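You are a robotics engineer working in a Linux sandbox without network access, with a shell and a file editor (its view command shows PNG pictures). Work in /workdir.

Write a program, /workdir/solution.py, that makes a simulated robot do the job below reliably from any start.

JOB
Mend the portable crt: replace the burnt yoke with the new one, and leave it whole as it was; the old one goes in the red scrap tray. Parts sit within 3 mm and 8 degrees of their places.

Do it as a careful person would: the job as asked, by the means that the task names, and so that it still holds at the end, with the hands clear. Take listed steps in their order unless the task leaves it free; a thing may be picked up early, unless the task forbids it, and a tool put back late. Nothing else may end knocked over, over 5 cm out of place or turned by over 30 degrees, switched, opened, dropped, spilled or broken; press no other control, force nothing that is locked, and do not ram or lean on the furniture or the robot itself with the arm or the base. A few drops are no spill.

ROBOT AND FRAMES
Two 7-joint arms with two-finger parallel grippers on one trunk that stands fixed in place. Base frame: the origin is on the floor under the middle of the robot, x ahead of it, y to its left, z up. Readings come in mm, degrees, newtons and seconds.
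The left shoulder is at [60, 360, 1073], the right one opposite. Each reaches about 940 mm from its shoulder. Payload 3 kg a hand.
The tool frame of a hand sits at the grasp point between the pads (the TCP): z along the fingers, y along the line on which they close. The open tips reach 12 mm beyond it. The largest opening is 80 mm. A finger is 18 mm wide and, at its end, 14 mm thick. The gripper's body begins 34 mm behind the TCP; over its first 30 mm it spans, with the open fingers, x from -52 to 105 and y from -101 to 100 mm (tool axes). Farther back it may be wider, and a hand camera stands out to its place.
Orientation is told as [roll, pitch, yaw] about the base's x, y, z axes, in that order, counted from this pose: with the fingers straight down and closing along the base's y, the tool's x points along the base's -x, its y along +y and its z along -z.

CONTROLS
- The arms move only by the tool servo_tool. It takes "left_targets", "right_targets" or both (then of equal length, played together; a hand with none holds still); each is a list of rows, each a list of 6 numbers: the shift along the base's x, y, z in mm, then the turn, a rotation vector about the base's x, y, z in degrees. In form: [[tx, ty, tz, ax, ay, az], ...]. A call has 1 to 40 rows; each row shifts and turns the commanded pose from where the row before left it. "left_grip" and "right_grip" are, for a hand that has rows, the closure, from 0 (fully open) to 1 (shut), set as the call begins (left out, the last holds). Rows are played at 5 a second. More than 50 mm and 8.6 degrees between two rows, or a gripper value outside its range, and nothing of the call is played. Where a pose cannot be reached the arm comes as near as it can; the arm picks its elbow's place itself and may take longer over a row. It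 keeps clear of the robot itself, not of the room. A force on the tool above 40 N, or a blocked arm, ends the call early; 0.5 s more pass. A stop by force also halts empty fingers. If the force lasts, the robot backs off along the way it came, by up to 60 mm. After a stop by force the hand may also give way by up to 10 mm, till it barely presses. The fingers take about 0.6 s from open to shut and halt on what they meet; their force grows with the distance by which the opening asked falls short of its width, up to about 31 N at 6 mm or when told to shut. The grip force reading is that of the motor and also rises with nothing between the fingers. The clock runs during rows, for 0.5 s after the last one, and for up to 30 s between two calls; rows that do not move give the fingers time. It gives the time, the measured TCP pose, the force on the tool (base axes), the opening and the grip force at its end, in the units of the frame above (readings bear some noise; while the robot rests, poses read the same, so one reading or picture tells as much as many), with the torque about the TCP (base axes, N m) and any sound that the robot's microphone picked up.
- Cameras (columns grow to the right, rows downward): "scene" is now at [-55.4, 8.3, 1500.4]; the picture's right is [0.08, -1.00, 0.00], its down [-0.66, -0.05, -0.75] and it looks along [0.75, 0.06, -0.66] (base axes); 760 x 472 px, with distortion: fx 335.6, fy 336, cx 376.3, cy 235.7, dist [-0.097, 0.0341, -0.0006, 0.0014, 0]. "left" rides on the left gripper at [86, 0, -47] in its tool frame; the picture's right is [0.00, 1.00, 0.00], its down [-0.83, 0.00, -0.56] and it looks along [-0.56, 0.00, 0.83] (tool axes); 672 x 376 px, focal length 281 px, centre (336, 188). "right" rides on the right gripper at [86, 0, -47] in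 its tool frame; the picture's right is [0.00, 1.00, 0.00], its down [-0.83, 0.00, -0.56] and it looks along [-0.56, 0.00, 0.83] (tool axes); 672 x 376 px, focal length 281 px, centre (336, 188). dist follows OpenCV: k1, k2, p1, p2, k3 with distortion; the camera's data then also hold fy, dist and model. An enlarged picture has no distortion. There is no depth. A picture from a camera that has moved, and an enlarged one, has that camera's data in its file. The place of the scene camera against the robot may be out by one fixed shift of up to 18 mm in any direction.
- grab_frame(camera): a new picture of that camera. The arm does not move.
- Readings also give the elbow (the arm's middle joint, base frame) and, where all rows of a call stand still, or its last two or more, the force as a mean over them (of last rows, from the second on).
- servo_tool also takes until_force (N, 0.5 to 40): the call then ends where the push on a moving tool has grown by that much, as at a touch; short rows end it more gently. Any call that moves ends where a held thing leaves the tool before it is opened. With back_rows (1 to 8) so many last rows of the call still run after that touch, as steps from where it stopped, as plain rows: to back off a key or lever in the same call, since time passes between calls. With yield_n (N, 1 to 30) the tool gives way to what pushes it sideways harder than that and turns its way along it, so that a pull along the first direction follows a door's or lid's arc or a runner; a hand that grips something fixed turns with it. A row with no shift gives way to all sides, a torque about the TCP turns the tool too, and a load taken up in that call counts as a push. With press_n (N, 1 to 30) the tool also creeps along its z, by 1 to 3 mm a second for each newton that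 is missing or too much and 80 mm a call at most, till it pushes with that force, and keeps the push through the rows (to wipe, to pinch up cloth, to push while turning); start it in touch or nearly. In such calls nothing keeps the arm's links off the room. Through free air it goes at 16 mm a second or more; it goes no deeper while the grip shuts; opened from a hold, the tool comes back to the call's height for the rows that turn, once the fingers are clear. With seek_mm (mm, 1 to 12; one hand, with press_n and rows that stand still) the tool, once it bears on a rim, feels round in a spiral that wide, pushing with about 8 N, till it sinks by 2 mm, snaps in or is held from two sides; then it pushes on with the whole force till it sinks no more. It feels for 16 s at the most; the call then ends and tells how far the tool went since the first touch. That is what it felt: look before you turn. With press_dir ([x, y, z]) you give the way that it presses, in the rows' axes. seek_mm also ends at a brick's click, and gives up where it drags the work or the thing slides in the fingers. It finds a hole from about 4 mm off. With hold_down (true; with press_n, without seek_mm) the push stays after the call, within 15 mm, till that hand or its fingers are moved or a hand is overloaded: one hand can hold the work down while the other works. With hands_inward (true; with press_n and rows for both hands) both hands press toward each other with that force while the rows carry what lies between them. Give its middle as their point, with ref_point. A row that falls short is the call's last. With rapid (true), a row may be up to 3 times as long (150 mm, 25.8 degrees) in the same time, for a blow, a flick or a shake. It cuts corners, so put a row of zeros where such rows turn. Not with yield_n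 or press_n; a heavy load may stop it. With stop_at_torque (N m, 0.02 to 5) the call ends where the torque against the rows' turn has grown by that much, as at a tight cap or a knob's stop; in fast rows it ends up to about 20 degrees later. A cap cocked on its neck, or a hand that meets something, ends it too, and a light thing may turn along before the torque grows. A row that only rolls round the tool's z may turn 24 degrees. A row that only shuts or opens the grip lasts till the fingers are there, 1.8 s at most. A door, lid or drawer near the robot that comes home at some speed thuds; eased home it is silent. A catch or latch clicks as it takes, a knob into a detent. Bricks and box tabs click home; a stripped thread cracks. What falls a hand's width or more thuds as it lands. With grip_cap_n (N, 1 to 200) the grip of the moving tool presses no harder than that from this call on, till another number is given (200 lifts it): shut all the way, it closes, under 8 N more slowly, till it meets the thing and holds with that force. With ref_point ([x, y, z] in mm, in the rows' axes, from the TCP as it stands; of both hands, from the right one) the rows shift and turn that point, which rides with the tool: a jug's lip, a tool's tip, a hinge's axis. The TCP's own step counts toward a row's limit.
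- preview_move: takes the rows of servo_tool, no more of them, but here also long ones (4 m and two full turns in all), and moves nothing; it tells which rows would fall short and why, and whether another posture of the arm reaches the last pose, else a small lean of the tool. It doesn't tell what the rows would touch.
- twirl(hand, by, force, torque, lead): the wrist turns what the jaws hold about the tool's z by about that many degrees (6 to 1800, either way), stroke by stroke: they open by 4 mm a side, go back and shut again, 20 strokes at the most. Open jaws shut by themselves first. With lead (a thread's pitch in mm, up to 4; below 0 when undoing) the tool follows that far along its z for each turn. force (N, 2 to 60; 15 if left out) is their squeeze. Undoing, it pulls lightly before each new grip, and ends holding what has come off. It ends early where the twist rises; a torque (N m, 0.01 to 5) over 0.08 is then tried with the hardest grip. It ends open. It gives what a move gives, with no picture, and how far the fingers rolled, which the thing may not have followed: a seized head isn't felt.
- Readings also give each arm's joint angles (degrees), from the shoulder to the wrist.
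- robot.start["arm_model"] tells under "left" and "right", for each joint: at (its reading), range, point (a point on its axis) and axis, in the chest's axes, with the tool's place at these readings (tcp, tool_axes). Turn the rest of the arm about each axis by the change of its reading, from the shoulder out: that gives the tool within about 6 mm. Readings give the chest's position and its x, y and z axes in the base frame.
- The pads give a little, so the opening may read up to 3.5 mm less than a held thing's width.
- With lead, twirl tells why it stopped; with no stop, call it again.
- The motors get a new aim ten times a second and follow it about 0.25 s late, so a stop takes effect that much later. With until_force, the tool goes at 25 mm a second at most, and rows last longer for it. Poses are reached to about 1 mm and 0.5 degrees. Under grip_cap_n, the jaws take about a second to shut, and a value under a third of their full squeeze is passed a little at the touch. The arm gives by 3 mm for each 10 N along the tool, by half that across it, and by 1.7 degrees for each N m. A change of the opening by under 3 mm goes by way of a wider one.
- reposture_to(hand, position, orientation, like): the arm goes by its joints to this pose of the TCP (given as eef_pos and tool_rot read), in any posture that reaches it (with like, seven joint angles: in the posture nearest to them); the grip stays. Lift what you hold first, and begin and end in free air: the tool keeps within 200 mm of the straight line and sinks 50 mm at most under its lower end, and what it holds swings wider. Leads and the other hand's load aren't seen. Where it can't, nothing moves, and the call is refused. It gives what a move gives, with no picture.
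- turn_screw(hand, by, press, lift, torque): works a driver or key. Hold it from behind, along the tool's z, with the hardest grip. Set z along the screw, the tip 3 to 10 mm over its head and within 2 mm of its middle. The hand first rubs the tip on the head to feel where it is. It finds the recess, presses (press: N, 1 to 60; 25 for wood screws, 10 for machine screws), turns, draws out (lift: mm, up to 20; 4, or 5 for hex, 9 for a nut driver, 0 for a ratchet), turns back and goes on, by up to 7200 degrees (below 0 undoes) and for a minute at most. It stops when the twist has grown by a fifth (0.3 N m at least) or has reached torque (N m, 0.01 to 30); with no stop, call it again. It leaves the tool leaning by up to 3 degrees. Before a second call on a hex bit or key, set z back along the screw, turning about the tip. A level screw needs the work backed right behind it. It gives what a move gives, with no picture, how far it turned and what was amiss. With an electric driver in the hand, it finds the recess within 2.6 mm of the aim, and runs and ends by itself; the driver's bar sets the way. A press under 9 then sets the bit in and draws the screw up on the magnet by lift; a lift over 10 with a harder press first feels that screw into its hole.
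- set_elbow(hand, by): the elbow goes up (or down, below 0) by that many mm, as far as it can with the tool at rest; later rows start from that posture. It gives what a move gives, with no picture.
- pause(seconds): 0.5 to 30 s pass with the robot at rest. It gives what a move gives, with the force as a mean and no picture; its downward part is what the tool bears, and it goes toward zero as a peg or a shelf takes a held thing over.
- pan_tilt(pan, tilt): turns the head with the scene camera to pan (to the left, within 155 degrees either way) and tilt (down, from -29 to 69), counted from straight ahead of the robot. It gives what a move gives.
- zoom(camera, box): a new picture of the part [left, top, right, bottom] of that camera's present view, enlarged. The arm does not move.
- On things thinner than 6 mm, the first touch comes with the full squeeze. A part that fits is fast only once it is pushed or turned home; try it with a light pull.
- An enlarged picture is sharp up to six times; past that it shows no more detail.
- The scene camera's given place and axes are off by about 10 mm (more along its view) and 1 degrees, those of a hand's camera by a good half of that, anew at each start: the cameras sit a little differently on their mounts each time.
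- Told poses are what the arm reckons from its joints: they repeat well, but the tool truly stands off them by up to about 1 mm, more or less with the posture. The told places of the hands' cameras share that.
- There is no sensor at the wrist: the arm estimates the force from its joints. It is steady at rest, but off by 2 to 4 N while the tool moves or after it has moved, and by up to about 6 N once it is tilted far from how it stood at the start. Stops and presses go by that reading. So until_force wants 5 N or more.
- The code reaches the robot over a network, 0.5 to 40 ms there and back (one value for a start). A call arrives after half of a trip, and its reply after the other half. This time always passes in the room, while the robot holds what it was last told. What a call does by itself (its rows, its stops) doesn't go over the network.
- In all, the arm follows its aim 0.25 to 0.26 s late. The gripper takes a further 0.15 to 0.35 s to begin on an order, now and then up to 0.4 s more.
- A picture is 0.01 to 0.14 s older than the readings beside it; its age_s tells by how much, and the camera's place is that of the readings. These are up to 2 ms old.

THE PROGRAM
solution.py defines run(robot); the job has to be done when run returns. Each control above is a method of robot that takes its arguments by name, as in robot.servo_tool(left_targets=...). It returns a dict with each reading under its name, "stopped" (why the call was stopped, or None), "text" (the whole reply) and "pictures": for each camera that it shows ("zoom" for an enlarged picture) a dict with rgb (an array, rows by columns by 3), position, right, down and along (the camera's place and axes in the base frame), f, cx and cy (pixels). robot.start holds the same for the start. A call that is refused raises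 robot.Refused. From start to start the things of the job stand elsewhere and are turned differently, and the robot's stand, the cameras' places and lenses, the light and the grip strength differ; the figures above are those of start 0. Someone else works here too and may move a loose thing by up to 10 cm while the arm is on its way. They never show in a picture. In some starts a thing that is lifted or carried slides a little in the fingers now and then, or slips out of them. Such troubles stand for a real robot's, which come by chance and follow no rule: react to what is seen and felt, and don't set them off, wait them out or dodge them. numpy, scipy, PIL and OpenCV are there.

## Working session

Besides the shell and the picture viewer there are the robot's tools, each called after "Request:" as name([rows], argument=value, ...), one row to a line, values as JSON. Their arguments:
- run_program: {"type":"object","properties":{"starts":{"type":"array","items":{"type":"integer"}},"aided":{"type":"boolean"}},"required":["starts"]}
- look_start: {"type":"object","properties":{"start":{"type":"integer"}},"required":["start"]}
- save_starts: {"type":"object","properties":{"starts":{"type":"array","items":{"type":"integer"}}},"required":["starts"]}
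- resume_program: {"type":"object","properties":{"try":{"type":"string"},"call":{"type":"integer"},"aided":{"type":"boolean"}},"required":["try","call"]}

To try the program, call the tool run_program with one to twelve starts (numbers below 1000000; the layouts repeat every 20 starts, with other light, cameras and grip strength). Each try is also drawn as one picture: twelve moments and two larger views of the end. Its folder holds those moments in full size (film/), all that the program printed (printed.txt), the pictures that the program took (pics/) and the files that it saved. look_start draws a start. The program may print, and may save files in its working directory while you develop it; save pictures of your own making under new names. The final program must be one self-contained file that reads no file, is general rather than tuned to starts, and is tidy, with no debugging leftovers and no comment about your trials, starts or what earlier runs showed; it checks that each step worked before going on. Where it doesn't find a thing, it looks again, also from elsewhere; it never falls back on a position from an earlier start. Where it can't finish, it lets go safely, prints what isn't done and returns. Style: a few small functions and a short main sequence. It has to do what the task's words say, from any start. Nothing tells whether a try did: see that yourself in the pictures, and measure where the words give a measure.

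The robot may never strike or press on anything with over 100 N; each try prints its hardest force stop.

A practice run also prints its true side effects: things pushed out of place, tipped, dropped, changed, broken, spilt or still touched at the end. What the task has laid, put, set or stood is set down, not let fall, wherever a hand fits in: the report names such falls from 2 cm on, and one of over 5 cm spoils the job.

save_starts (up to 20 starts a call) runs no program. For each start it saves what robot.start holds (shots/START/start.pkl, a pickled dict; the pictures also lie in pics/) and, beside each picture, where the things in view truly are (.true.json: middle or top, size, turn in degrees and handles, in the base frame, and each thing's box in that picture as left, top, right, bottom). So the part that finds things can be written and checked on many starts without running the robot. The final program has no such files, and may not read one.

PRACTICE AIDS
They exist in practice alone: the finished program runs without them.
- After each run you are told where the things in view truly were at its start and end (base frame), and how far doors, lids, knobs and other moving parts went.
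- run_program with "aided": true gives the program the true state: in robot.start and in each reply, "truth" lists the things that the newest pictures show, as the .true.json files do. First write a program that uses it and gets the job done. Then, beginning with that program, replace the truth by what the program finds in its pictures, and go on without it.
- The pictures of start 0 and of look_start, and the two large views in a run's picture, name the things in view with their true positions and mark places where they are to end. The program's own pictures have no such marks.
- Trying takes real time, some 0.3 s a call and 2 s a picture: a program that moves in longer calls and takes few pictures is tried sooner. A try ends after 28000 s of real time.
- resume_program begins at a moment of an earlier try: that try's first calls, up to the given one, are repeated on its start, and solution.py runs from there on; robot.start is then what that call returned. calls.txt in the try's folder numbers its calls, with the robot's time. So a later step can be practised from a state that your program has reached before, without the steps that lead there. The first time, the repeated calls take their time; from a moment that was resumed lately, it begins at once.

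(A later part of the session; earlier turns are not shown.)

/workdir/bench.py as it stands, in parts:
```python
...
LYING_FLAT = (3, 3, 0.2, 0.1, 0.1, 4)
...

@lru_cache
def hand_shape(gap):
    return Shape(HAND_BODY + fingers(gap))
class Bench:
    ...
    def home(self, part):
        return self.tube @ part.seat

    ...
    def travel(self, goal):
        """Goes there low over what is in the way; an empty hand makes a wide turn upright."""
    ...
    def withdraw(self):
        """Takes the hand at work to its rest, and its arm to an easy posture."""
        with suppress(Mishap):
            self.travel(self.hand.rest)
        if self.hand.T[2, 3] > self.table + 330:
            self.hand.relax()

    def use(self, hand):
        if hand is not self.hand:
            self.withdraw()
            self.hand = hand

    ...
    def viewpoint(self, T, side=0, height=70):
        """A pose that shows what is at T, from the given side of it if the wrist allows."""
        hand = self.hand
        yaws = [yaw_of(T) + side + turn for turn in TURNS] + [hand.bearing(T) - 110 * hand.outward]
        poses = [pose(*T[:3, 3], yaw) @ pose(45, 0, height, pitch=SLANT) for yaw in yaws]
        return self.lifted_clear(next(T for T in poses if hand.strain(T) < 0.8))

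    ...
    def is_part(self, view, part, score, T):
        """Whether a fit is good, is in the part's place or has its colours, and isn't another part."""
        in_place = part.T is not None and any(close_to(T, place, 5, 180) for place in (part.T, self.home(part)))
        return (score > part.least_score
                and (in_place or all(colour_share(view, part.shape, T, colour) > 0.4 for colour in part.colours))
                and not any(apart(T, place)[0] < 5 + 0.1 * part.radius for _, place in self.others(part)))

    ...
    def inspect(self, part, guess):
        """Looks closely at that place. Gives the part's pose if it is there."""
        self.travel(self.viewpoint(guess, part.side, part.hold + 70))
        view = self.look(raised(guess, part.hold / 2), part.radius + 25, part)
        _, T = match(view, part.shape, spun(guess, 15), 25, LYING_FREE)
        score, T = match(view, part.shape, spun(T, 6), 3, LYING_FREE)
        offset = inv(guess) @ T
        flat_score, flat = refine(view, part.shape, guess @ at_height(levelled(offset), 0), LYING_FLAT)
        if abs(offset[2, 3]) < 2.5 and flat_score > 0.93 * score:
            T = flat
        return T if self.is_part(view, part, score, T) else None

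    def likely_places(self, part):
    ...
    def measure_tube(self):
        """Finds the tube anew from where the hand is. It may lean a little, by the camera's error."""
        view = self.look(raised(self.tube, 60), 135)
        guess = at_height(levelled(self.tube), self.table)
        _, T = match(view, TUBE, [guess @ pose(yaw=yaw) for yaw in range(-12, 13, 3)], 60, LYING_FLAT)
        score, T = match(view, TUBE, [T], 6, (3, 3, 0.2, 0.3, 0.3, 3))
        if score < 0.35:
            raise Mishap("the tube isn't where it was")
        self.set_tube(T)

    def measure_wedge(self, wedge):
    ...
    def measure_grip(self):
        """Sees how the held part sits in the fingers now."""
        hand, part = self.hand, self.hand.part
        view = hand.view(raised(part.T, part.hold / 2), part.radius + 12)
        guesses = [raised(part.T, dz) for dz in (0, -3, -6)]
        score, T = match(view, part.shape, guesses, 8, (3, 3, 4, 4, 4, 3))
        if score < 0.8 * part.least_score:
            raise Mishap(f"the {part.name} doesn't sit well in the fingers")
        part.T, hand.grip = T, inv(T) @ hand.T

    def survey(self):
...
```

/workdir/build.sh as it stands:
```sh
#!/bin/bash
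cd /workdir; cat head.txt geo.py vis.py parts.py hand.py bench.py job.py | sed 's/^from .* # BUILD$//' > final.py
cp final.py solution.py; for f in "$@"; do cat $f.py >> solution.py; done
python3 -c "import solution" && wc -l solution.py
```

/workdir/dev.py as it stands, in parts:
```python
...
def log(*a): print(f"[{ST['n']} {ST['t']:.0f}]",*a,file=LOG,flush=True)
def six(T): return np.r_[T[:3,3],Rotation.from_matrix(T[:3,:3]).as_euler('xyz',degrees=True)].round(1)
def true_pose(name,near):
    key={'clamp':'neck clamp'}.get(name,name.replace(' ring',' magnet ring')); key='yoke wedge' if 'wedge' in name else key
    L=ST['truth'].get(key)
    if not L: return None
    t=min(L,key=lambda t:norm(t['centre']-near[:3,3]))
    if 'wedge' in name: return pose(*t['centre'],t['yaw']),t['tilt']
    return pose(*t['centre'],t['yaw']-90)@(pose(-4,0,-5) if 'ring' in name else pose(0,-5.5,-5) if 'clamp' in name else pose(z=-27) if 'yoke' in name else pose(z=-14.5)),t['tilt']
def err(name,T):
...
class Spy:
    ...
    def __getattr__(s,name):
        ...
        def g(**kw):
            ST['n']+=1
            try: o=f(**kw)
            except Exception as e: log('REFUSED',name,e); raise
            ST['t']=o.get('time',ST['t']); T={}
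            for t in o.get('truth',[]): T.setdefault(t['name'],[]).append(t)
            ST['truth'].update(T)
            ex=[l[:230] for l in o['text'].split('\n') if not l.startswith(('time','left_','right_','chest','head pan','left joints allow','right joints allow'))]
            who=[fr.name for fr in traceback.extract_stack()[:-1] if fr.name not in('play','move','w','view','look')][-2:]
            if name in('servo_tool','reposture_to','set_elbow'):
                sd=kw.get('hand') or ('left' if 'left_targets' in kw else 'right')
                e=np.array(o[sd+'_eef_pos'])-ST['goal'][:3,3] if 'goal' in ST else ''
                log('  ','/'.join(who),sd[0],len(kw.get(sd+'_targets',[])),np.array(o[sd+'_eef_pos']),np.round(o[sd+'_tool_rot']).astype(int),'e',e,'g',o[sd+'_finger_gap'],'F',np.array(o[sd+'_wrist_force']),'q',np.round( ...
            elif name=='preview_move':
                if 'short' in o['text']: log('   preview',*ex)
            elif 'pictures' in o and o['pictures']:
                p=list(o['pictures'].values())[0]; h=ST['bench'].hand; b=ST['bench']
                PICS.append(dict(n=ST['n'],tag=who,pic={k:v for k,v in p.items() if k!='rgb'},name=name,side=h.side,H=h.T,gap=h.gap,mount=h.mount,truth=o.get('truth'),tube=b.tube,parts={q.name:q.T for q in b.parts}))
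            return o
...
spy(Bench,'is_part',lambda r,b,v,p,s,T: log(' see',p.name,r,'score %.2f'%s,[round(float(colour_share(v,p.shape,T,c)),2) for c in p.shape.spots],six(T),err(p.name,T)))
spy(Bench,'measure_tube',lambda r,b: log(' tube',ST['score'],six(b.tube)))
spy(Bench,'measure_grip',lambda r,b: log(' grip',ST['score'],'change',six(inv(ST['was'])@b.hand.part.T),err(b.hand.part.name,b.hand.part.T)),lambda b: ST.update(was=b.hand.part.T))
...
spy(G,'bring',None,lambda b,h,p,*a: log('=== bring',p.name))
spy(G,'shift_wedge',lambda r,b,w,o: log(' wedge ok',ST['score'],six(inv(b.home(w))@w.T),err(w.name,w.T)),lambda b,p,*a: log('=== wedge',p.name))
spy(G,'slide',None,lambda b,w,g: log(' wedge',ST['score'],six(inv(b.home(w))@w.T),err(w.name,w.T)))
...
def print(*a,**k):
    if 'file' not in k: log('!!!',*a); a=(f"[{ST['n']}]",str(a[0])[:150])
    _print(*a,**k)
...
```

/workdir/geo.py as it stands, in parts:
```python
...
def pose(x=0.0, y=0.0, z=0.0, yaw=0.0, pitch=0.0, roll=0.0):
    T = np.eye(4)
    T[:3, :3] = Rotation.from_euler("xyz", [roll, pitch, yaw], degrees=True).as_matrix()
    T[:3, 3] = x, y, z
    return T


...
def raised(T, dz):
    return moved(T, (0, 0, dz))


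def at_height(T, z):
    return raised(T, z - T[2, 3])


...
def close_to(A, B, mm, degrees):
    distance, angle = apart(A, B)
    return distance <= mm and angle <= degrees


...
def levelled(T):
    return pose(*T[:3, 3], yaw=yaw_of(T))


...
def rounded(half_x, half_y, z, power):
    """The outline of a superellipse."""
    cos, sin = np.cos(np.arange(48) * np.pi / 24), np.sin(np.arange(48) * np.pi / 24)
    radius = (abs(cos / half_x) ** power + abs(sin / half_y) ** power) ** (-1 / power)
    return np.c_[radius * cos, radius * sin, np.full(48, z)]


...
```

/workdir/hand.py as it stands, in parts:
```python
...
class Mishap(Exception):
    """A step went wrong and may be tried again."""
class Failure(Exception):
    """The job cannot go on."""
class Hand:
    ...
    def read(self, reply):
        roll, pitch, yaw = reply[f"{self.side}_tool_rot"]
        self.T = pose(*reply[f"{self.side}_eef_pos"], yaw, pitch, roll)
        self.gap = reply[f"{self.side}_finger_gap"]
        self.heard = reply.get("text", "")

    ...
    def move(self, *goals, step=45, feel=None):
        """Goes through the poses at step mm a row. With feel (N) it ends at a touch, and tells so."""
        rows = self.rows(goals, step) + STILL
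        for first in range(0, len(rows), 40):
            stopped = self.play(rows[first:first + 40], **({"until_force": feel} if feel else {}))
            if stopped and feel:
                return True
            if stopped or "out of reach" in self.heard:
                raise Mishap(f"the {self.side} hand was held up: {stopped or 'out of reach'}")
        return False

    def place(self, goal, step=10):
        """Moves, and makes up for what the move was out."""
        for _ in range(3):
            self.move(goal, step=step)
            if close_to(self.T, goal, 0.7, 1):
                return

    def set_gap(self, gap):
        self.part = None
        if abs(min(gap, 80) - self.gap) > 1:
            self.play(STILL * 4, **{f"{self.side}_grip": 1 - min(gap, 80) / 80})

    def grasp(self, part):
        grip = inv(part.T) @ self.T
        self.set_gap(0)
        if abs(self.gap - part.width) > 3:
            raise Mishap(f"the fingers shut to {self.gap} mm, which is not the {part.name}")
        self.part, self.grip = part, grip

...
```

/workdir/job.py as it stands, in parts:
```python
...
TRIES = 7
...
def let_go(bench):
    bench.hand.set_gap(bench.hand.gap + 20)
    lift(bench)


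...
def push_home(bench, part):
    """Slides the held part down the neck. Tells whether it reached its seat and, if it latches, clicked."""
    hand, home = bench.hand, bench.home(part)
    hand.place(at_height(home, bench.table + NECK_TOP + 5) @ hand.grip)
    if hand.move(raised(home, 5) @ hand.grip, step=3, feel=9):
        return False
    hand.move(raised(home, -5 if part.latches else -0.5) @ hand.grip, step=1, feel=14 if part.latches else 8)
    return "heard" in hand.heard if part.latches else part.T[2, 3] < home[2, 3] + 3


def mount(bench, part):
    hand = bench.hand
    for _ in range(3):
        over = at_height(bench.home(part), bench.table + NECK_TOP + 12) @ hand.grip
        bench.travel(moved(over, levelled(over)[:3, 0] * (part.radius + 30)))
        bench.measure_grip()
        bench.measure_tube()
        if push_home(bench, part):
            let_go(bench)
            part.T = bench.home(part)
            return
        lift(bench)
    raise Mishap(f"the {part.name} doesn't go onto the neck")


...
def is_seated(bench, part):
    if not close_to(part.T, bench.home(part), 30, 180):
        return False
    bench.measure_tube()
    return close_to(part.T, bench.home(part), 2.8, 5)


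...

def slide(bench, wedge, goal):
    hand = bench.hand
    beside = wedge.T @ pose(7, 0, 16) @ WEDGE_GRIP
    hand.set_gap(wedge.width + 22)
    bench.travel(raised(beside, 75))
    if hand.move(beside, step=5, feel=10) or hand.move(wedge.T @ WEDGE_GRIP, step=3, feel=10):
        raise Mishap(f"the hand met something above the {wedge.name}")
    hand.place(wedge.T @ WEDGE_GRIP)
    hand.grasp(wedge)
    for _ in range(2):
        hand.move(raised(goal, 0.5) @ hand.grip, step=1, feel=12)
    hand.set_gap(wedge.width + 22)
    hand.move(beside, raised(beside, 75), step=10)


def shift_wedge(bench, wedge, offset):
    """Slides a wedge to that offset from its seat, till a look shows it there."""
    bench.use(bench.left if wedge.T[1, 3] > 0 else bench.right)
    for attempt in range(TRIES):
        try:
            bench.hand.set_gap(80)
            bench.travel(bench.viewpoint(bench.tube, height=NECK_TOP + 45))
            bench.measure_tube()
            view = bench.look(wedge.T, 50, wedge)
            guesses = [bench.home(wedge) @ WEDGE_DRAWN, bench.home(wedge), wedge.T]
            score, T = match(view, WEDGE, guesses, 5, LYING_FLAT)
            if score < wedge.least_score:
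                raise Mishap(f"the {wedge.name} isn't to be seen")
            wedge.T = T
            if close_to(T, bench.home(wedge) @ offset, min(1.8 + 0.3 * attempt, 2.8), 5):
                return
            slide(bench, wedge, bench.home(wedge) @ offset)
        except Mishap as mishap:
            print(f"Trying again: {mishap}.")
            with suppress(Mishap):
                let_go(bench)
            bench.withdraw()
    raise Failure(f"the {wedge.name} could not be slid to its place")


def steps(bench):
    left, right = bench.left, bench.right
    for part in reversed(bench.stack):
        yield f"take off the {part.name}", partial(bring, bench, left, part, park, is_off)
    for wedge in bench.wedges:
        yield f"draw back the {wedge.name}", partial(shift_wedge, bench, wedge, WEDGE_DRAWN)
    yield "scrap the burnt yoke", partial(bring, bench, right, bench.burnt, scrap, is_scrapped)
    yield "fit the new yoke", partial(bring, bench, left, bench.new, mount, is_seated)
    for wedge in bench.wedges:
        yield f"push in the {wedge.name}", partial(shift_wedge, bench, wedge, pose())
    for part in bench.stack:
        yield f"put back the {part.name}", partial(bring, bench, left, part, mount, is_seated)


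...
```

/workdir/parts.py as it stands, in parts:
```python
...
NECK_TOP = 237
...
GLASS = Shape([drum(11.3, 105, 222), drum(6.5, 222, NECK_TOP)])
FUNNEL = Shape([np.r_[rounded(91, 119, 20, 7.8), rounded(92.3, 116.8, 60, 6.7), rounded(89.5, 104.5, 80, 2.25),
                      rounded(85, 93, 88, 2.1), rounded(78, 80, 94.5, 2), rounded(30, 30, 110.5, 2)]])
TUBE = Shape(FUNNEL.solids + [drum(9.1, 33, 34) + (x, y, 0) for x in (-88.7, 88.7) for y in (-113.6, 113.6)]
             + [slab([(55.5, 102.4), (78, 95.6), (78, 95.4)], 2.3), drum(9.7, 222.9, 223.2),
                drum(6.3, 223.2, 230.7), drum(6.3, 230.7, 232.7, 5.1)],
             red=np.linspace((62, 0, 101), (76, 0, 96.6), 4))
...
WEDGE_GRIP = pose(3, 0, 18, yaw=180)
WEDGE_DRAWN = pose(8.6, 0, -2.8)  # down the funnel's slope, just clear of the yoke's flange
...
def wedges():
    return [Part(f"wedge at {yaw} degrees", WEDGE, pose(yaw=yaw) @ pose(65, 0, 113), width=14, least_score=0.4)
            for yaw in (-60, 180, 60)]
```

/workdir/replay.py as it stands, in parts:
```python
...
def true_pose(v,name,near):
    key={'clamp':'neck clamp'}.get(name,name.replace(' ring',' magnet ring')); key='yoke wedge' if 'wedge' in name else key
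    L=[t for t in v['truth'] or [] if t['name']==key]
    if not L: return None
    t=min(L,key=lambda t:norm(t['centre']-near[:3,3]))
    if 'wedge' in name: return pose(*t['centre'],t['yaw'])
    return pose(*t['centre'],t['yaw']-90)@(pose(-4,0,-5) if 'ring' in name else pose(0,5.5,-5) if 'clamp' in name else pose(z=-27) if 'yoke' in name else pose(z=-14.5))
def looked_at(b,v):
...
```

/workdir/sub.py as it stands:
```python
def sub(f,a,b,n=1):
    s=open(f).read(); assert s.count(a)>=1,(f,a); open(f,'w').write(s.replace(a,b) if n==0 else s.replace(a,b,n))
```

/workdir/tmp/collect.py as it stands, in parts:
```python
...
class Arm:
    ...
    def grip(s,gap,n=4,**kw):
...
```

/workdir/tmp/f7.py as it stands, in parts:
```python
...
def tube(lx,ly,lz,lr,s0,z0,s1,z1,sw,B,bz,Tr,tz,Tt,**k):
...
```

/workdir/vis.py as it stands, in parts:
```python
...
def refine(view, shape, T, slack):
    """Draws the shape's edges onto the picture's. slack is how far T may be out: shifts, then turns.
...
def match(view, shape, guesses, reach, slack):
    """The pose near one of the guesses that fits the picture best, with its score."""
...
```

View /workdir/tmp/m.png

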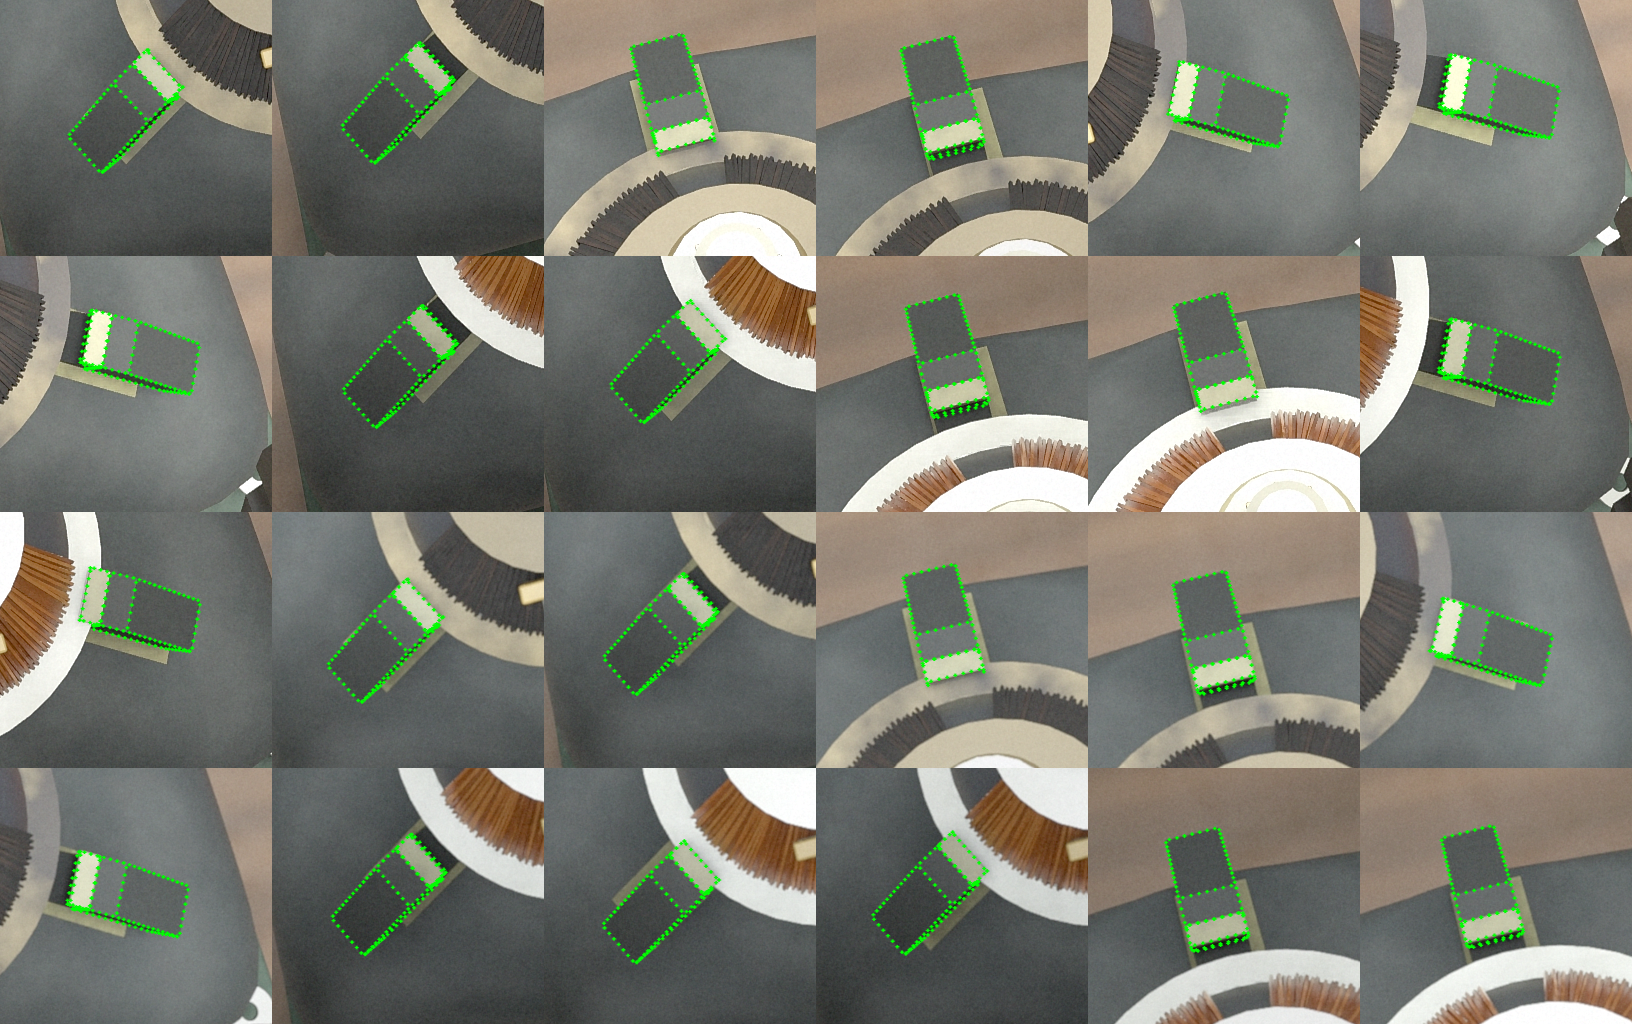

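```bash
cd /workdir && python3 - <<'E'
from sub import sub
sub('parts.py','pose(yaw=yaw) @ pose(65, 0, 113), width=14, least_score=0.4)','pose(yaw=yaw) @ pose(66, 0, 113), width=14, least_score=0.4)')
sub('parts.py','rounded(92.3, 116.8, 60, 6.7), rounded(89.5, 104.5, 80, 2.25)','rounded(92.1, 116.5, 60, 6.7), rounded(89.3, 104.2, 80, 2.25)')
sub('parts.py','for x in (-88.7, 88.7) for y in (-113.6, 113.6)','for x in (-88.5, 88.5) for y in (-113.3, 113.3)')
sub('bench.py','''        guess = at_height(levelled(self.tube), self.table)
        _, T = match(view, TUBE, [guess @ pose(yaw=yaw) for yaw in range(-12, 13, 3)], 60, LYING_FLAT)
        score, T = match(view, TUBE, [T], 6, (3, 3, 0.2, 0.3, 0.3, 3))
''','''        T = at_height(levelled(self.tube), self.table)
        for reach, turns in ((60, range(-12, 13, 3)), (6, [0])):
            score, T = match(view, TUBE, [T @ pose(yaw=yaw) for yaw in turns], reach, (3, 3, 0.01, 0.2, 0.2, 3))
''')
sub('hand.py','''            if stopped or "out of reach" in self.heard:
''','''            if stopped or "out of reach" in self.heard and not close_to(self.T, goals[-1], 20, 5):
''')
sub('hand.py','''    def place(self, goal, step=10):
        """Moves, and makes up for what the move was out."""
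        for _ in range(3):
            self.move(goal, step=step)
            if close_to(self.T, goal, 0.7, 1):
                return
''','''    def place(self, goal, step=10, feel=None):
        """Moves, and makes up for what the move was out."""
        for _ in range(4):
            if self.move(goal, step=step, feel=feel) or close_to(self.T, goal, 0.7, 1):
                return
        if not close_to(self.T, goal, 2.5, 2):
            raise Mishap(f"the {self.side} hand doesn't get to its place")
''')
s=open('job.py').read()
a=s.index('def slide('); b=s.index('def steps(')
s=s[:a]+'''def slide(bench, wedge, goal):
    hand = bench.hand
    beside = bench.home(wedge) @ pose(6, 0, 16) @ WEDGE_GRIP
    hand.set_gap(wedge.width + 22)
    bench.travel(raised(beside, 70))
    if hand.move(beside, step=5, feel=10) or hand.move(wedge.T @ WEDGE_GRIP, step=3, feel=10):
        raise Mishap(f"the hand met something above the {wedge.name}")
    hand.grasp(wedge)
    hand.grip[1, 3] = 0  # the fingers have pushed the wedge to their middle
    hand.place(raised(goal, 0.5) @ hand.grip, step=1, feel=12)
    hand.set_gap(wedge.width + 22)
    hand.move(beside, raised(beside, 70), step=10)


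def shift_wedge(bench, wedge, offset, within):
    """Slides a wedge to that offset from its seat, making up for each miss, till a look shows it there."""
    bench.use(bench.left if wedge.T[1, 3] > 0 else bench.right)
    aim = None
    for attempt in range(TRIES):
        try:
            bench.hand.set_gap(80)
            bench.travel(bench.viewpoint(bench.tube, height=NECK_TOP + 45))
            bench.measure_tube()
            bench.measure_wedge(wedge)
            now = inv(bench.home(wedge)) @ wedge.T
            if close_to(now, offset, within + 0.2 * attempt, 4):
                return
            aim = offset if aim is None or not close_to(now, offset, 4, 8) else aim @ inv(now) @ offset
            slide(bench, wedge, bench.home(wedge) @ aim)
        except Mishap as mishap:
            print(f"Trying again: {mishap}.")
            with suppress(Mishap):
                let_go(bench)
            bench.withdraw()
    raise Failure(f"the {wedge.name} could not be slid to its place")


'''+s[b:]
open('job.py','w').write(s)
sub('job.py','wedge, WEDGE_DRAWN)','wedge, WEDGE_DRAWN, 2.6)')
sub('job.py','wedge, pose())','wedge, pose(), 1.4)')
sub('job.py','''    hand.place(at_height(home, bench.table + NECK_TOP + 5) @ hand.grip)''','''    hand.place(bench.tube @ pose(z=NECK_TOP + 5) @ hand.grip)''')
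sub('job.py','''at_height(bench.home(part), bench.table + NECK_TOP + 12) @ hand.grip''','''bench.tube @ pose(z=NECK_TOP + 12) @ hand.grip''')
sub('job.py','''    return close_to(part.T, bench.home(part), 2.8, 5)''','''    miss = inv(bench.home(part)) @ part.T
    return abs(miss[2, 3]) < 3.5 and close_to(at_height(miss, 0), pose(), 2.6, 5.5)''')
sub('dev.py',"lambda r,b,w,o: log(' wedge ok'","lambda r,b,w,*o: log(' wedge ok'")
sub('dev.py',"pose(0,-5.5,-5)","pose(0,5.5,-5)") if 0 else 0
sub('dev.py',"tube=b.tube,","tube=b.tube,table=b.table,")
sub('dev.py',"log(' tube',ST['score'],six(b.tube))","log(' tube',ST['score'],six(b.tube@pose(z=222)))")
E
sed -i 's/pose(0,5.5,-5)/pose(0,-5.5,-5)/' replay.py; python3 replay.py 014_start13,014_start0 inspect | sed -E 's/ +/ /g; s/array//' ; python3 replay.py 014_start13 wedge | head -5
```

```text
32 burnt yoke None 0.4s
40 socket board ('0.84', ([-0.03, -0.01, -0.25, 1.62, 1.74, 0.05])) 2.0s
58 socket board ('0.79', ([ 0.15, -0.49, 0.91, -0. , 0.03, -0.09])) 1.1s
66 white ring ('0.92', ([ 0.29, -0.57, 0.51, 0. , -0. , 0.04])) 1.8s
84 white ring ('0.93', ([-0.37, -0.43, 0.44, 0. , 0.01, 0.35])) 1.0s
92 purple ring ('0.83', ([ 0.36, -0.58, 0.34, 0. , 0.02, -1.18])) 1.2s
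110 purple ring ('0.81', ([ 0.09, -0.1 , 0.27, 0. , 0.01, -1.01])) 0.8s
118 yellow ring ('0.83', ([ 0. , -0.61, 0.96, 1.48, 2.68, -0.36])) 1.0s
136 yellow ring ('0.92', ([-0.24, -0.54, 0.41, -0. , 0.01, 0.22])) 1.0s
144 clamp ('0.94', ([ 0.08, -0.33, 0.38, 0.01, -0. , -0.09])) 0.7s
162 clamp ('0.93', ([ 0.77, -0.79, 0.33, 0.01, -0.01, -0.3 ])) 0.6s
241 burnt yoke ('0.68', ([-0.51, -0.3 , 0.84, -0.09, 0.09, -0.12])) 2.1s
258 burnt yoke ('0.60', ([-0.26, -0.7 , 0.28, -0.1 , 0.04, 0.22])) 1.9s
271 new yoke ('0.71', ([ 0.17, -0.79, 0.33, -0.1 , -0.18, -0.25])) 1.9s
293 new yoke ('0.74', ([ 1. , -1.01, 1.33, 0.11, -0.42, 0.28])) 2.2s
358 clamp ('0.95', ([ 0.95, -0.82, 0.28, 0.01, -0.02, -0.23])) 0.8s
379 clamp ('0.90', ([ 0.05, 0.16, -1.72, 2.76, -0.22, -0.27])) 0.8s
388 yellow ring ('0.95', ([ 0.05, -0.69, 0.71, -0. , 0.02, 0.15])) 1.0s
408 yellow ring ('0.75', ([ 0.84, -0.36, 0.41, -0. , 0. , 0.99])) 1.3s
417 yellow ring ('0.76', ([ 0.72, -0.39, 0.5 , -0. , -0. , 0.04])) 1.4s
426 purple ring ('0.81', ([-0.11, -0.05, 0.23, 0. , 0.02, -1.05])) 1.0s
446 purple ring ('0.73', ([ 0.5 , -0.94, 0.03, -0.24, 0.92, 1.33])) 1.5s
455 purple ring ('0.73', ([ 0.54, -0.88, 0.26, -0.07, 0.35, 1.4 ])) 1.5s
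464 white ring ('0.93', ([-0.64, -0.58, 0.52, 0. , 0.02, 0.33])) 1.0s
486 white ring ('0.87', ([-0.17, -0.03, 0.35, 0. , -0. , -0.36])) 1.6s
495 socket board ('0.83', ([ 0.13, -0.81, 0.7 , 0.14, 1.16, -0.09])) 1.0s
515 socket board ('0.80', ([ 0.49, -1.13, 0.81, -1.74, -1.45, 0.29])) 1.8s
32 burnt yoke None 0.3s
40 socket board ('0.84', ([-0.41, -0.34, -0.94, -1.54, 2.03, 0.06])) 1.8s
60 socket board ('0.86', ([-0.47, -0.12, 0.04, -0.1 , 1.98, -0.26])) 1.0s
68 white ring ('0.93', ([ 0.08, -0.21, 0.03, -0. , 0.01, -0.05])) 1.6s
86 white ring ('0.96', ([-0.14, -0.32, -0.02, -0. , 0.02, -0.38])) 1.0s
94 purple ring ('0.83', ([-0.13, -0.43, -0.18, 0. , 0.02, 1.16])) 1.4s
114 purple ring ('0.82', ([-0.33, 0.03, -0.23, -0. , 0.01, -0.9 ])) 1.0s
122 yellow ring ('0.81', ([ 0.25, -0.18, -0.24, 0. , 0. , 0.07])) 1.3s
141 yellow ring ('0.94', ([ 0.04, 0.19, -0.15, -0. , 0.01, -0.27])) 1.0s
149 clamp ('0.98', ([-0.15, 0.33, -0.18, 0. , 0. , -0.1 ])) 0.8s
167 clamp ('0.96', ([-0.49, -0.51, -0.25, 0.01, 0. , -0.61])) 0.8s
230 burnt yoke ('0.67', ([ 0.26, -0.5 , 1.03, 0.07, -0.07, 0.03])) 2.4s
247 burnt yoke ('0.59', ([ 0.42, 0.11, 0.3 , 0. , -0.08, 0.5 ])) 1.9s
260 new yoke ('0.71', ([ 2.39, 1.9 , 0.85, 4.91, -3.68, -0.67])) 2.0s
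283 new yoke ('0.69', ([ 0.82, 0.02, 0.69, -0.18, -0.35, 0.36])) 2.1s
167 wedge at -60 degrees 0.75 [-0.37 -0.05  0.12  0.12  0.03 -0.01] [558.08 -42.61 853.52] [558. -44. 853.]
182 wedge at -60 degrees 0.77 [ 7.35 -1.34 -2.39  0.1  -0.01 -0.78] [555.55 -35.21 851.02] [555. -36. 851.]
185 wedge at 180 degrees 0.90 [-0.31 -0.04  0.14 -0.1   0.17 -0.09] [656.61 -99.41 853.71] [ 655. -100.  853.]
200 wedge at 180 degrees 0.76 [ 7.39  1.5  -2.4  -0.11  0.11 -0.29] [664.33 -97.91 851.16] [663. -98. 851.]
203 wedge at 60 degrees 0.82 [-0.23 -0.05  0.09 -0.03 -0.15  0.07] [ 557.87 -156.41  853.28] [ 558. -156.  853.]
```

```bash
cd /workdir && python3 - <<'E'
from sub import sub
sub('parts.py','pose(66, 0, 113)','pose(65.7, 0, 113)')
sub('bench.py','''        offset = inv(guess) @ T
        flat_score, flat = refine(view, part.shape, guess @ at_height(levelled(offset), 0), LYING_FLAT)
        if abs(offset[2, 3]) < 2.5 and flat_score > 0.93 * score:
            T = flat
        return T if self.is_part(view, part, score, T) else None
''','''        return steadied(view, part, guess, T) if self.is_part(view, part, score, T) else None
''')
sub('bench.py','''        part.T, hand.grip = T, inv(T) @ hand.T
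''','''        part.T = steadied(view, part, part.T, T)
        hand.grip = inv(part.T) @ hand.T
''')
sub('bench.py','''@lru_cache
''','''def steadied(view, part, expected, T):
    """One picture tells height and lean only roughly: where they are about as expected, they are so."""
    offset = inv(expected) @ T
    flat = at_height(levelled(offset), 0)
    return refine(view, part.shape, expected @ flat, LYING_FLAT)[1] if close_to(offset, flat, 2.5, 130 / part.radius) else T


@lru_cache
''')
E
./build.sh dev
```

```text
1155 solution.py
```

Request:
run_program(starts=[0,2,3,5,11,14], aided=true)

```text
start 0: the program ran to its end; ended at 394 s after 182 calls; force stops 1, the hardest at 40 N; side effects: none; picture: runs/015_start0/film.png
truly, at the start (base frame, mm): new yoke middle [737.0, 272.0, 772.0], turned -34.0 degrees; yoke wedge middle [707.0, -156.0, 853.0], turned -120.0 degrees; yoke wedge middle [805.0, -100.0, 853.0], turned 0.0 degrees; yoke wedge middle [707.0, -44.0, 853.0], turned 120.0 degrees; yellow magnet ring middle [736.0, -100.0, 927.0], turned -90.0 degrees; purple magnet ring middle [736.0, -100.0, 937.0], turned -90.0 degrees; white magnet ring middle [736.0, -100.0, 947.0], turned -90.0 degrees; neck clamp middle [740.0, -106.0, 917.0], turned -90.0 degrees; socket board middle [740.0, -100.0, 979.0], turned -90.0 degrees; burnt yoke middle [740.0, -100.0, 884.0], turned -90.0 degrees; scrap top [791.0, -376.0, 744.0], turned -92.0 degrees
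truly, at the end (base frame, mm): new yoke middle [737.0, 272.0, 772.0], turned -34.0 degrees; yoke wedge middle [707.0, -156.0, 853.0], turned -120.0 degrees; yoke wedge middle [805.0, -100.0, 853.0], turned 0.0 degrees; yoke wedge middle [707.0, -44.0, 853.0], turned 120.0 degrees; yellow magnet ring middle [742.0, 449.0, 745.0], turned -27.0 degrees; purple magnet ring middle [621.0, 235.0, 745.0], turned -65.0 degrees; white magnet ring middle [597.0, 162.0, 745.0], turned -55.0 degrees; neck clamp middle [713.0, 471.0, 745.0], turned 34.0 degrees; socket board middle [624.0, 332.0, 754.0], turned -38.0 degrees; burnt yoke middle [740.0, -100.0, 884.0], turned -90.0 degrees; scrap top [791.0, -376.0, 744.0], turned -92.0 degrees
[161] Trying again: something is in the way of the clamp.
[165] Trying again: the left hand was held up: stopped in row 5 (left hand): the force on the tool passed its limit at 40 N (the readings are from after the
[167] Trying again: there is no room to set the clamp down.
[169] Trying again: there is no room to set the clamp down.
[171] Trying again: there is no room to set the clamp down.
[173] Trying again: there is no room to set the clamp down.
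[175] Trying again: there is no room to set the clamp down.
[177] Stopped: the clamp could not be put in its place. Not done: take off the clamp; draw back the wedge at -60 degrees; draw back the wedge at 180 degrees
real 358 cpu 47

start 2: the program ran to its end; ended at 333 s after 148 calls; force stops 0; side effects: none; picture: runs/015_start2/film.png
truly, at the start (base frame, mm): new yoke middle [508.0, 379.0, 773.0], turned -136.0 degrees; yoke wedge middle [507.0, -6.0, 853.0], turned -120.0 degrees; yoke wedge middle [605.0, 50.0, 853.0], turned 0.0 degrees; yoke wedge middle [507.0, 106.0, 853.0], turned 120.0 degrees; yellow magnet ring middle [536.0, 50.0, 927.0], turned -90.0 degrees; purple magnet ring middle [536.0, 50.0, 937.0], turned -90.0 degrees; white magnet ring middle [536.0, 50.0, 947.0], turned -90.0 degrees; neck clamp middle [540.0, 44.0, 917.0], turned -90.0 degrees; socket board middle [540.0, 50.0, 979.0], turned -90.0 degrees; burnt yoke middle [540.0, 50.0, 884.0], turned -90.0 degrees; scrap top [545.0, -256.0, 744.0], turned -61.0 degrees
truly, at the end (base frame, mm): new yoke middle [508.0, 379.0, 773.0], turned -136.0 degrees; yoke wedge middle [507.0, -7.0, 853.0], turned -120.0 degrees; yoke wedge middle [605.0, 50.0, 853.0], turned 0.0 degrees; yoke wedge middle [507.0, 106.0, 853.0], turned 120.0 degrees; yellow magnet ring middle [535.0, 49.0, 927.0], turned -89.0 degrees; purple magnet ring middle [495.0, 598.0, 745.0], turned -7.0 degrees; white magnet ring middle [422.0, 551.0, 745.0], turned -24.0 degrees; neck clamp middle [540.0, 44.0, 917.0], turned -90.0 degrees; socket board middle [616.0, 506.0, 754.0], turned -20.0 degrees; burnt yoke middle [540.0, 50.0, 884.0], turned -90.0 degrees; scrap top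 [545.0, -256.0, 744.0], turned -61.0 degrees; yoke board middle [524.0, 315.0, 743.0], turned -79.0 degrees; red scrap tray middle [545.0, -256.0, 756.0], turned -61.0 degrees
[128] Trying again: there is no room to set the yellow ring down.
[130] Trying again: there is no room to set the yellow ring down.
[132] Trying again: there is no room to set the yellow ring down.
[134] Trying again: there is no room to set the yellow ring down.
[136] Trying again: there is no room to set the yellow ring down.
[138] Trying again: there is no room to set the yellow ring down.
[140] Trying again: there is no room to set the yellow ring down.
[142] Stopped: the yellow ring could not be put in its place. Not done: take off the yellow ring; take off the clamp; draw back the wedge at -60 degrees; dr
real 333 cpu 47

start 3: the program ran to its end; ended at 1126 s after 521 calls; force stops 0; side effects: none; picture: runs/015_start3/film.png
truly, at the start (base frame, mm): new yoke middle [609.0, 205.0, 772.0], turned -157.0 degrees; yoke wedge middle [607.0, -106.0, 853.0], turned -120.0 degrees; yoke wedge middle [705.0, -50.0, 853.0], turned 0.0 degrees; yoke wedge middle [607.0, 6.0, 853.0], turned 120.0 degrees; yellow magnet ring middle [636.0, -50.0, 927.0], turned -90.0 degrees; purple magnet ring middle [636.0, -50.0, 937.0], turned -90.0 degrees; white magnet ring middle [636.0, -50.0, 947.0], turned -90.0 degrees; neck clamp middle [640.0, -56.0, 917.0], turned -90.0 degrees; socket board middle [640.0, -50.0, 979.0], turned -90.0 degrees; burnt yoke middle [640.0, -50.0, 884.0], turned -90.0 degrees; scrap top [704.0, -349.0, 744.0], turned -60.0 degrees; portable tube middle [640.0, -50.0, 862.0], turned -90.0 degrees
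truly, at the end (base frame, mm): new yoke middle [640.0, -50.0, 884.0], turned -89.0 degrees; yoke wedge middle [608.0, -106.0, 853.0], turned -120.0 degrees; yoke wedge middle [705.0, -50.0, 853.0], turned -1.0 degrees; yoke wedge middle [609.0, 7.0, 853.0], turned 120.0 degrees; yellow magnet ring middle [637.0, -50.0, 927.0], turned -90.0 degrees; purple magnet ring middle [636.0, -50.0, 937.0], turned -88.0 degrees; white magnet ring middle [637.0, -50.0, 947.0], turned -90.0 degrees; neck clamp middle [640.0, -56.0, 917.0], turned -90.0 degrees; socket board middle [640.0, -50.0, 979.0], turned -90.0 degrees; burnt yoke middle [702.0, -350.0, 771.0], turned -129.0 degrees; scrap top [704.0, -349.0, 744.0], turned -60.0 degrees
[519] The yoke is replaced and the tube is whole again.
real 956 cpu 135

start 5: the program ran to its end; ended at 1171 s after 541 calls; force stops 0; side effects: none; picture: runs/015_start5/film.png
truly, at the start (base frame, mm): new yoke middle [666.0, 283.0, 772.0], turned -13.0 degrees; yoke wedge middle [557.0, -106.0, 853.0], turned -120.0 degrees; yoke wedge middle [655.0, -50.0, 853.0], turned 0.0 degrees; yoke wedge middle [557.0, 6.0, 853.0], turned 120.0 degrees; yellow magnet ring middle [586.0, -50.0, 927.0], turned -90.0 degrees; purple magnet ring middle [586.0, -50.0, 937.0], turned -90.0 degrees; white magnet ring middle [586.0, -50.0, 947.0], turned -90.0 degrees; neck clamp middle [590.0, -56.0, 917.0], turned -90.0 degrees; socket board middle [590.0, -50.0, 979.0], turned -90.0 degrees; burnt yoke middle [590.0, -50.0, 884.0], turned -90.0 degrees; scrap top [613.0, -340.0, 744.0], turned -114.0 degrees; portable tube middle [590.0, -50.0, 862.0], turned -90.0 degrees; yoke board middle [614.0, 216.0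, 743.0], turned -96.0 degrees
truly, at the end (base frame, mm): new yoke middle [590.0, -50.0, 884.0], turned -87.0 degrees; yoke wedge middle [558.0, -107.0, 853.0], turned -121.0 degrees; yoke wedge middle [655.0, -49.0, 853.0], turned 0.0 degrees; yoke wedge middle [556.0, 6.0, 853.0], turned 120.0 degrees; yellow magnet ring middle [587.0, -51.0, 927.0], turned -90.0 degrees; purple magnet ring middle [587.0, -51.0, 937.0], turned -91.0 degrees; white magnet ring middle [587.0, -51.0, 947.0], turned -90.0 degrees; neck clamp middle [590.0, -56.0, 917.0], turned -90.0 degrees; socket board middle [590.0, -50.0, 979.0], turned -90.0 degrees; burnt yoke middle [615.0, -342.0, 771.0], turned -124.0 degrees; scrap top [613.0, -340.0, 744.0], turned -114.0 degrees; red scrap tray middle [613.0, -340.0, 756.0], turned -114.0 degrees
[262] Trying again: the new yoke slipped out of the fingers.
[539] The yoke is replaced and the tube is whole again.
real 977 cpu 147

start 11: the program ran to its end; ended at 1469 s after 688 calls; force stops 0; side effects: yk card on the floor; picture: runs/015_start11/film.png
truly, at the start (base frame, mm): new yoke middle [744.0, 358.0, 771.0], turned 64.0 degrees; yoke wedge middle [657.0, -56.0, 853.0], turned -120.0 degrees; yoke wedge middle [755.0, 0.0, 853.0], turned 0.0 degrees; yoke wedge middle [657.0, 56.0, 853.0], turned 120.0 degrees; yellow magnet ring middle [686.0, 0.0, 927.0], turned -90.0 degrees; purple magnet ring middle [686.0, 0.0, 937.0], turned -90.0 degrees; white magnet ring middle [686.0, 0.0, 947.0], turned -90.0 degrees; neck clamp middle [690.0, -6.0, 917.0], turned -90.0 degrees; socket board middle [690.0, 0.0, 979.0], turned -90.0 degrees; burnt yoke middle [690.0, 0.0, 884.0], turned -90.0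 degrees; scrap top [725.0, -327.0, 744.0], turned -53.0 degrees
truly, at the end (base frame, mm): new yoke middle [690.0, 1.0, 884.0], turned -95.0 degrees; yoke wedge middle [658.0, -56.0, 853.0], turned -119.0 degrees; yoke wedge middle [756.0, 1.0, 853.0], turned -1.0 degrees; yoke wedge middle [658.0, 56.0, 853.0], turned 120.0 degrees; yellow magnet ring middle [686.0, 0.0, 927.0], turned -90.0 degrees; purple magnet ring middle [687.0, 0.0, 937.0], turned -91.0 degrees; white magnet ring middle [686.0, 1.0, 947.0], turned -90.0 degrees; neck clamp middle [690.0, -5.0, 917.0], turned -89.0 degrees; socket board middle [628.0, -36.0, 14.0], turned -59.0 degrees; burnt yoke middle [724.0, -326.0, 771.0], turned -127.0 degrees; scrap top [725.0, -327.0, 744.0], turned -53.0 degrees
[265] Trying again: the fingers shut to 0.0 mm, which is not the new yoke.
[515] Trying again: the socket board doesn't sit well in the fingers.
[542] Trying again: the socket board doesn't sit well in the fingers.
[569] Trying again: the socket board doesn't sit well in the fingers.
[596] Trying again: the socket board doesn't sit well in the fingers.
[623] Trying again: the socket board doesn't sit well in the fingers.
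[652] Trying again: the socket board doesn't sit well in the fingers.
[680] Trying again: the socket board doesn't sit well in the fingers.
[682] Stopped: the socket board could not be put in its place. Not done: put back the socket board.
real 1159 cpu 144

start 14: the program ran to its end; ended at 1372 s after 639 calls; force stops 0; side effects: none; picture: runs/015_start14/film.png
truly, at the start (base frame, mm): new yoke middle [700.0, 283.0, 773.0], turned 33.0 degrees; yoke wedge middle [657.0, -6.0, 853.0], turned -120.0 degrees; yoke wedge middle [755.0, 50.0, 853.0], turned 0.0 degrees; yoke wedge middle [657.0, 106.0, 853.0], turned 120.0 degrees; yellow magnet ring middle [686.0, 50.0, 927.0], turned -90.0 degrees; purple magnet ring middle [686.0, 50.0, 937.0], turned -90.0 degrees; white magnet ring middle [686.0, 50.0, 947.0], turned -90.0 degrees; neck clamp middle [690.0, 44.0, 917.0], turned -90.0 degrees; socket board middle [690.0, 50.0, 979.0], turned -90.0 degrees; burnt yoke middle [690.0, 50.0, 884.0], turned -90.0 degrees; scrap top [729.0, -234.0, 744.0], turned -102.0 degrees
truly, at the end (base frame, mm): new yoke middle [691.0, 50.0, 884.0], turned -93.0 degrees; yoke wedge middle [658.0, -7.0, 853.0], turned -119.0 degrees; yoke wedge middle [755.0, 50.0, 853.0], turned 0.0 degrees; yoke wedge middle [658.0, 106.0, 853.0], turned 120.0 degrees; yellow magnet ring middle [687.0, 50.0, 927.0], turned -90.0 degrees; purple magnet ring middle [686.0, 50.0, 937.0], turned -90.0 degrees; white magnet ring middle [686.0, 50.0, 947.0], turned -90.0 degrees; neck clamp middle [690.0, 44.0, 917.0], turned -90.0 degrees; socket board middle [202.0, 39.0, 62.0], turned -111.0 degrees; burnt yoke middle [728.0, -235.0, 771.0], turned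 -119.0 degrees; scrap top [729.0, -234.0, 744.0], turned -102.0 degrees
[497] Trying again: the socket board doesn't sit well in the fingers.
[524] Trying again: the socket board doesn't sit well in the fingers.
[528] Trying again: the socket board slipped out of the fingers.
[550] Trying again: the socket board doesn't sit well in the fingers.
[577] Trying again: the socket board doesn't sit well in the fingers.
[604] Trying again: the socket board doesn't sit well in the fingers.
[631] Trying again: the socket board doesn't sit well in the fingers.
[633] Stopped: the socket board could not be put in its place. Not done: put back the socket board.
real 1066 cpu 149
```

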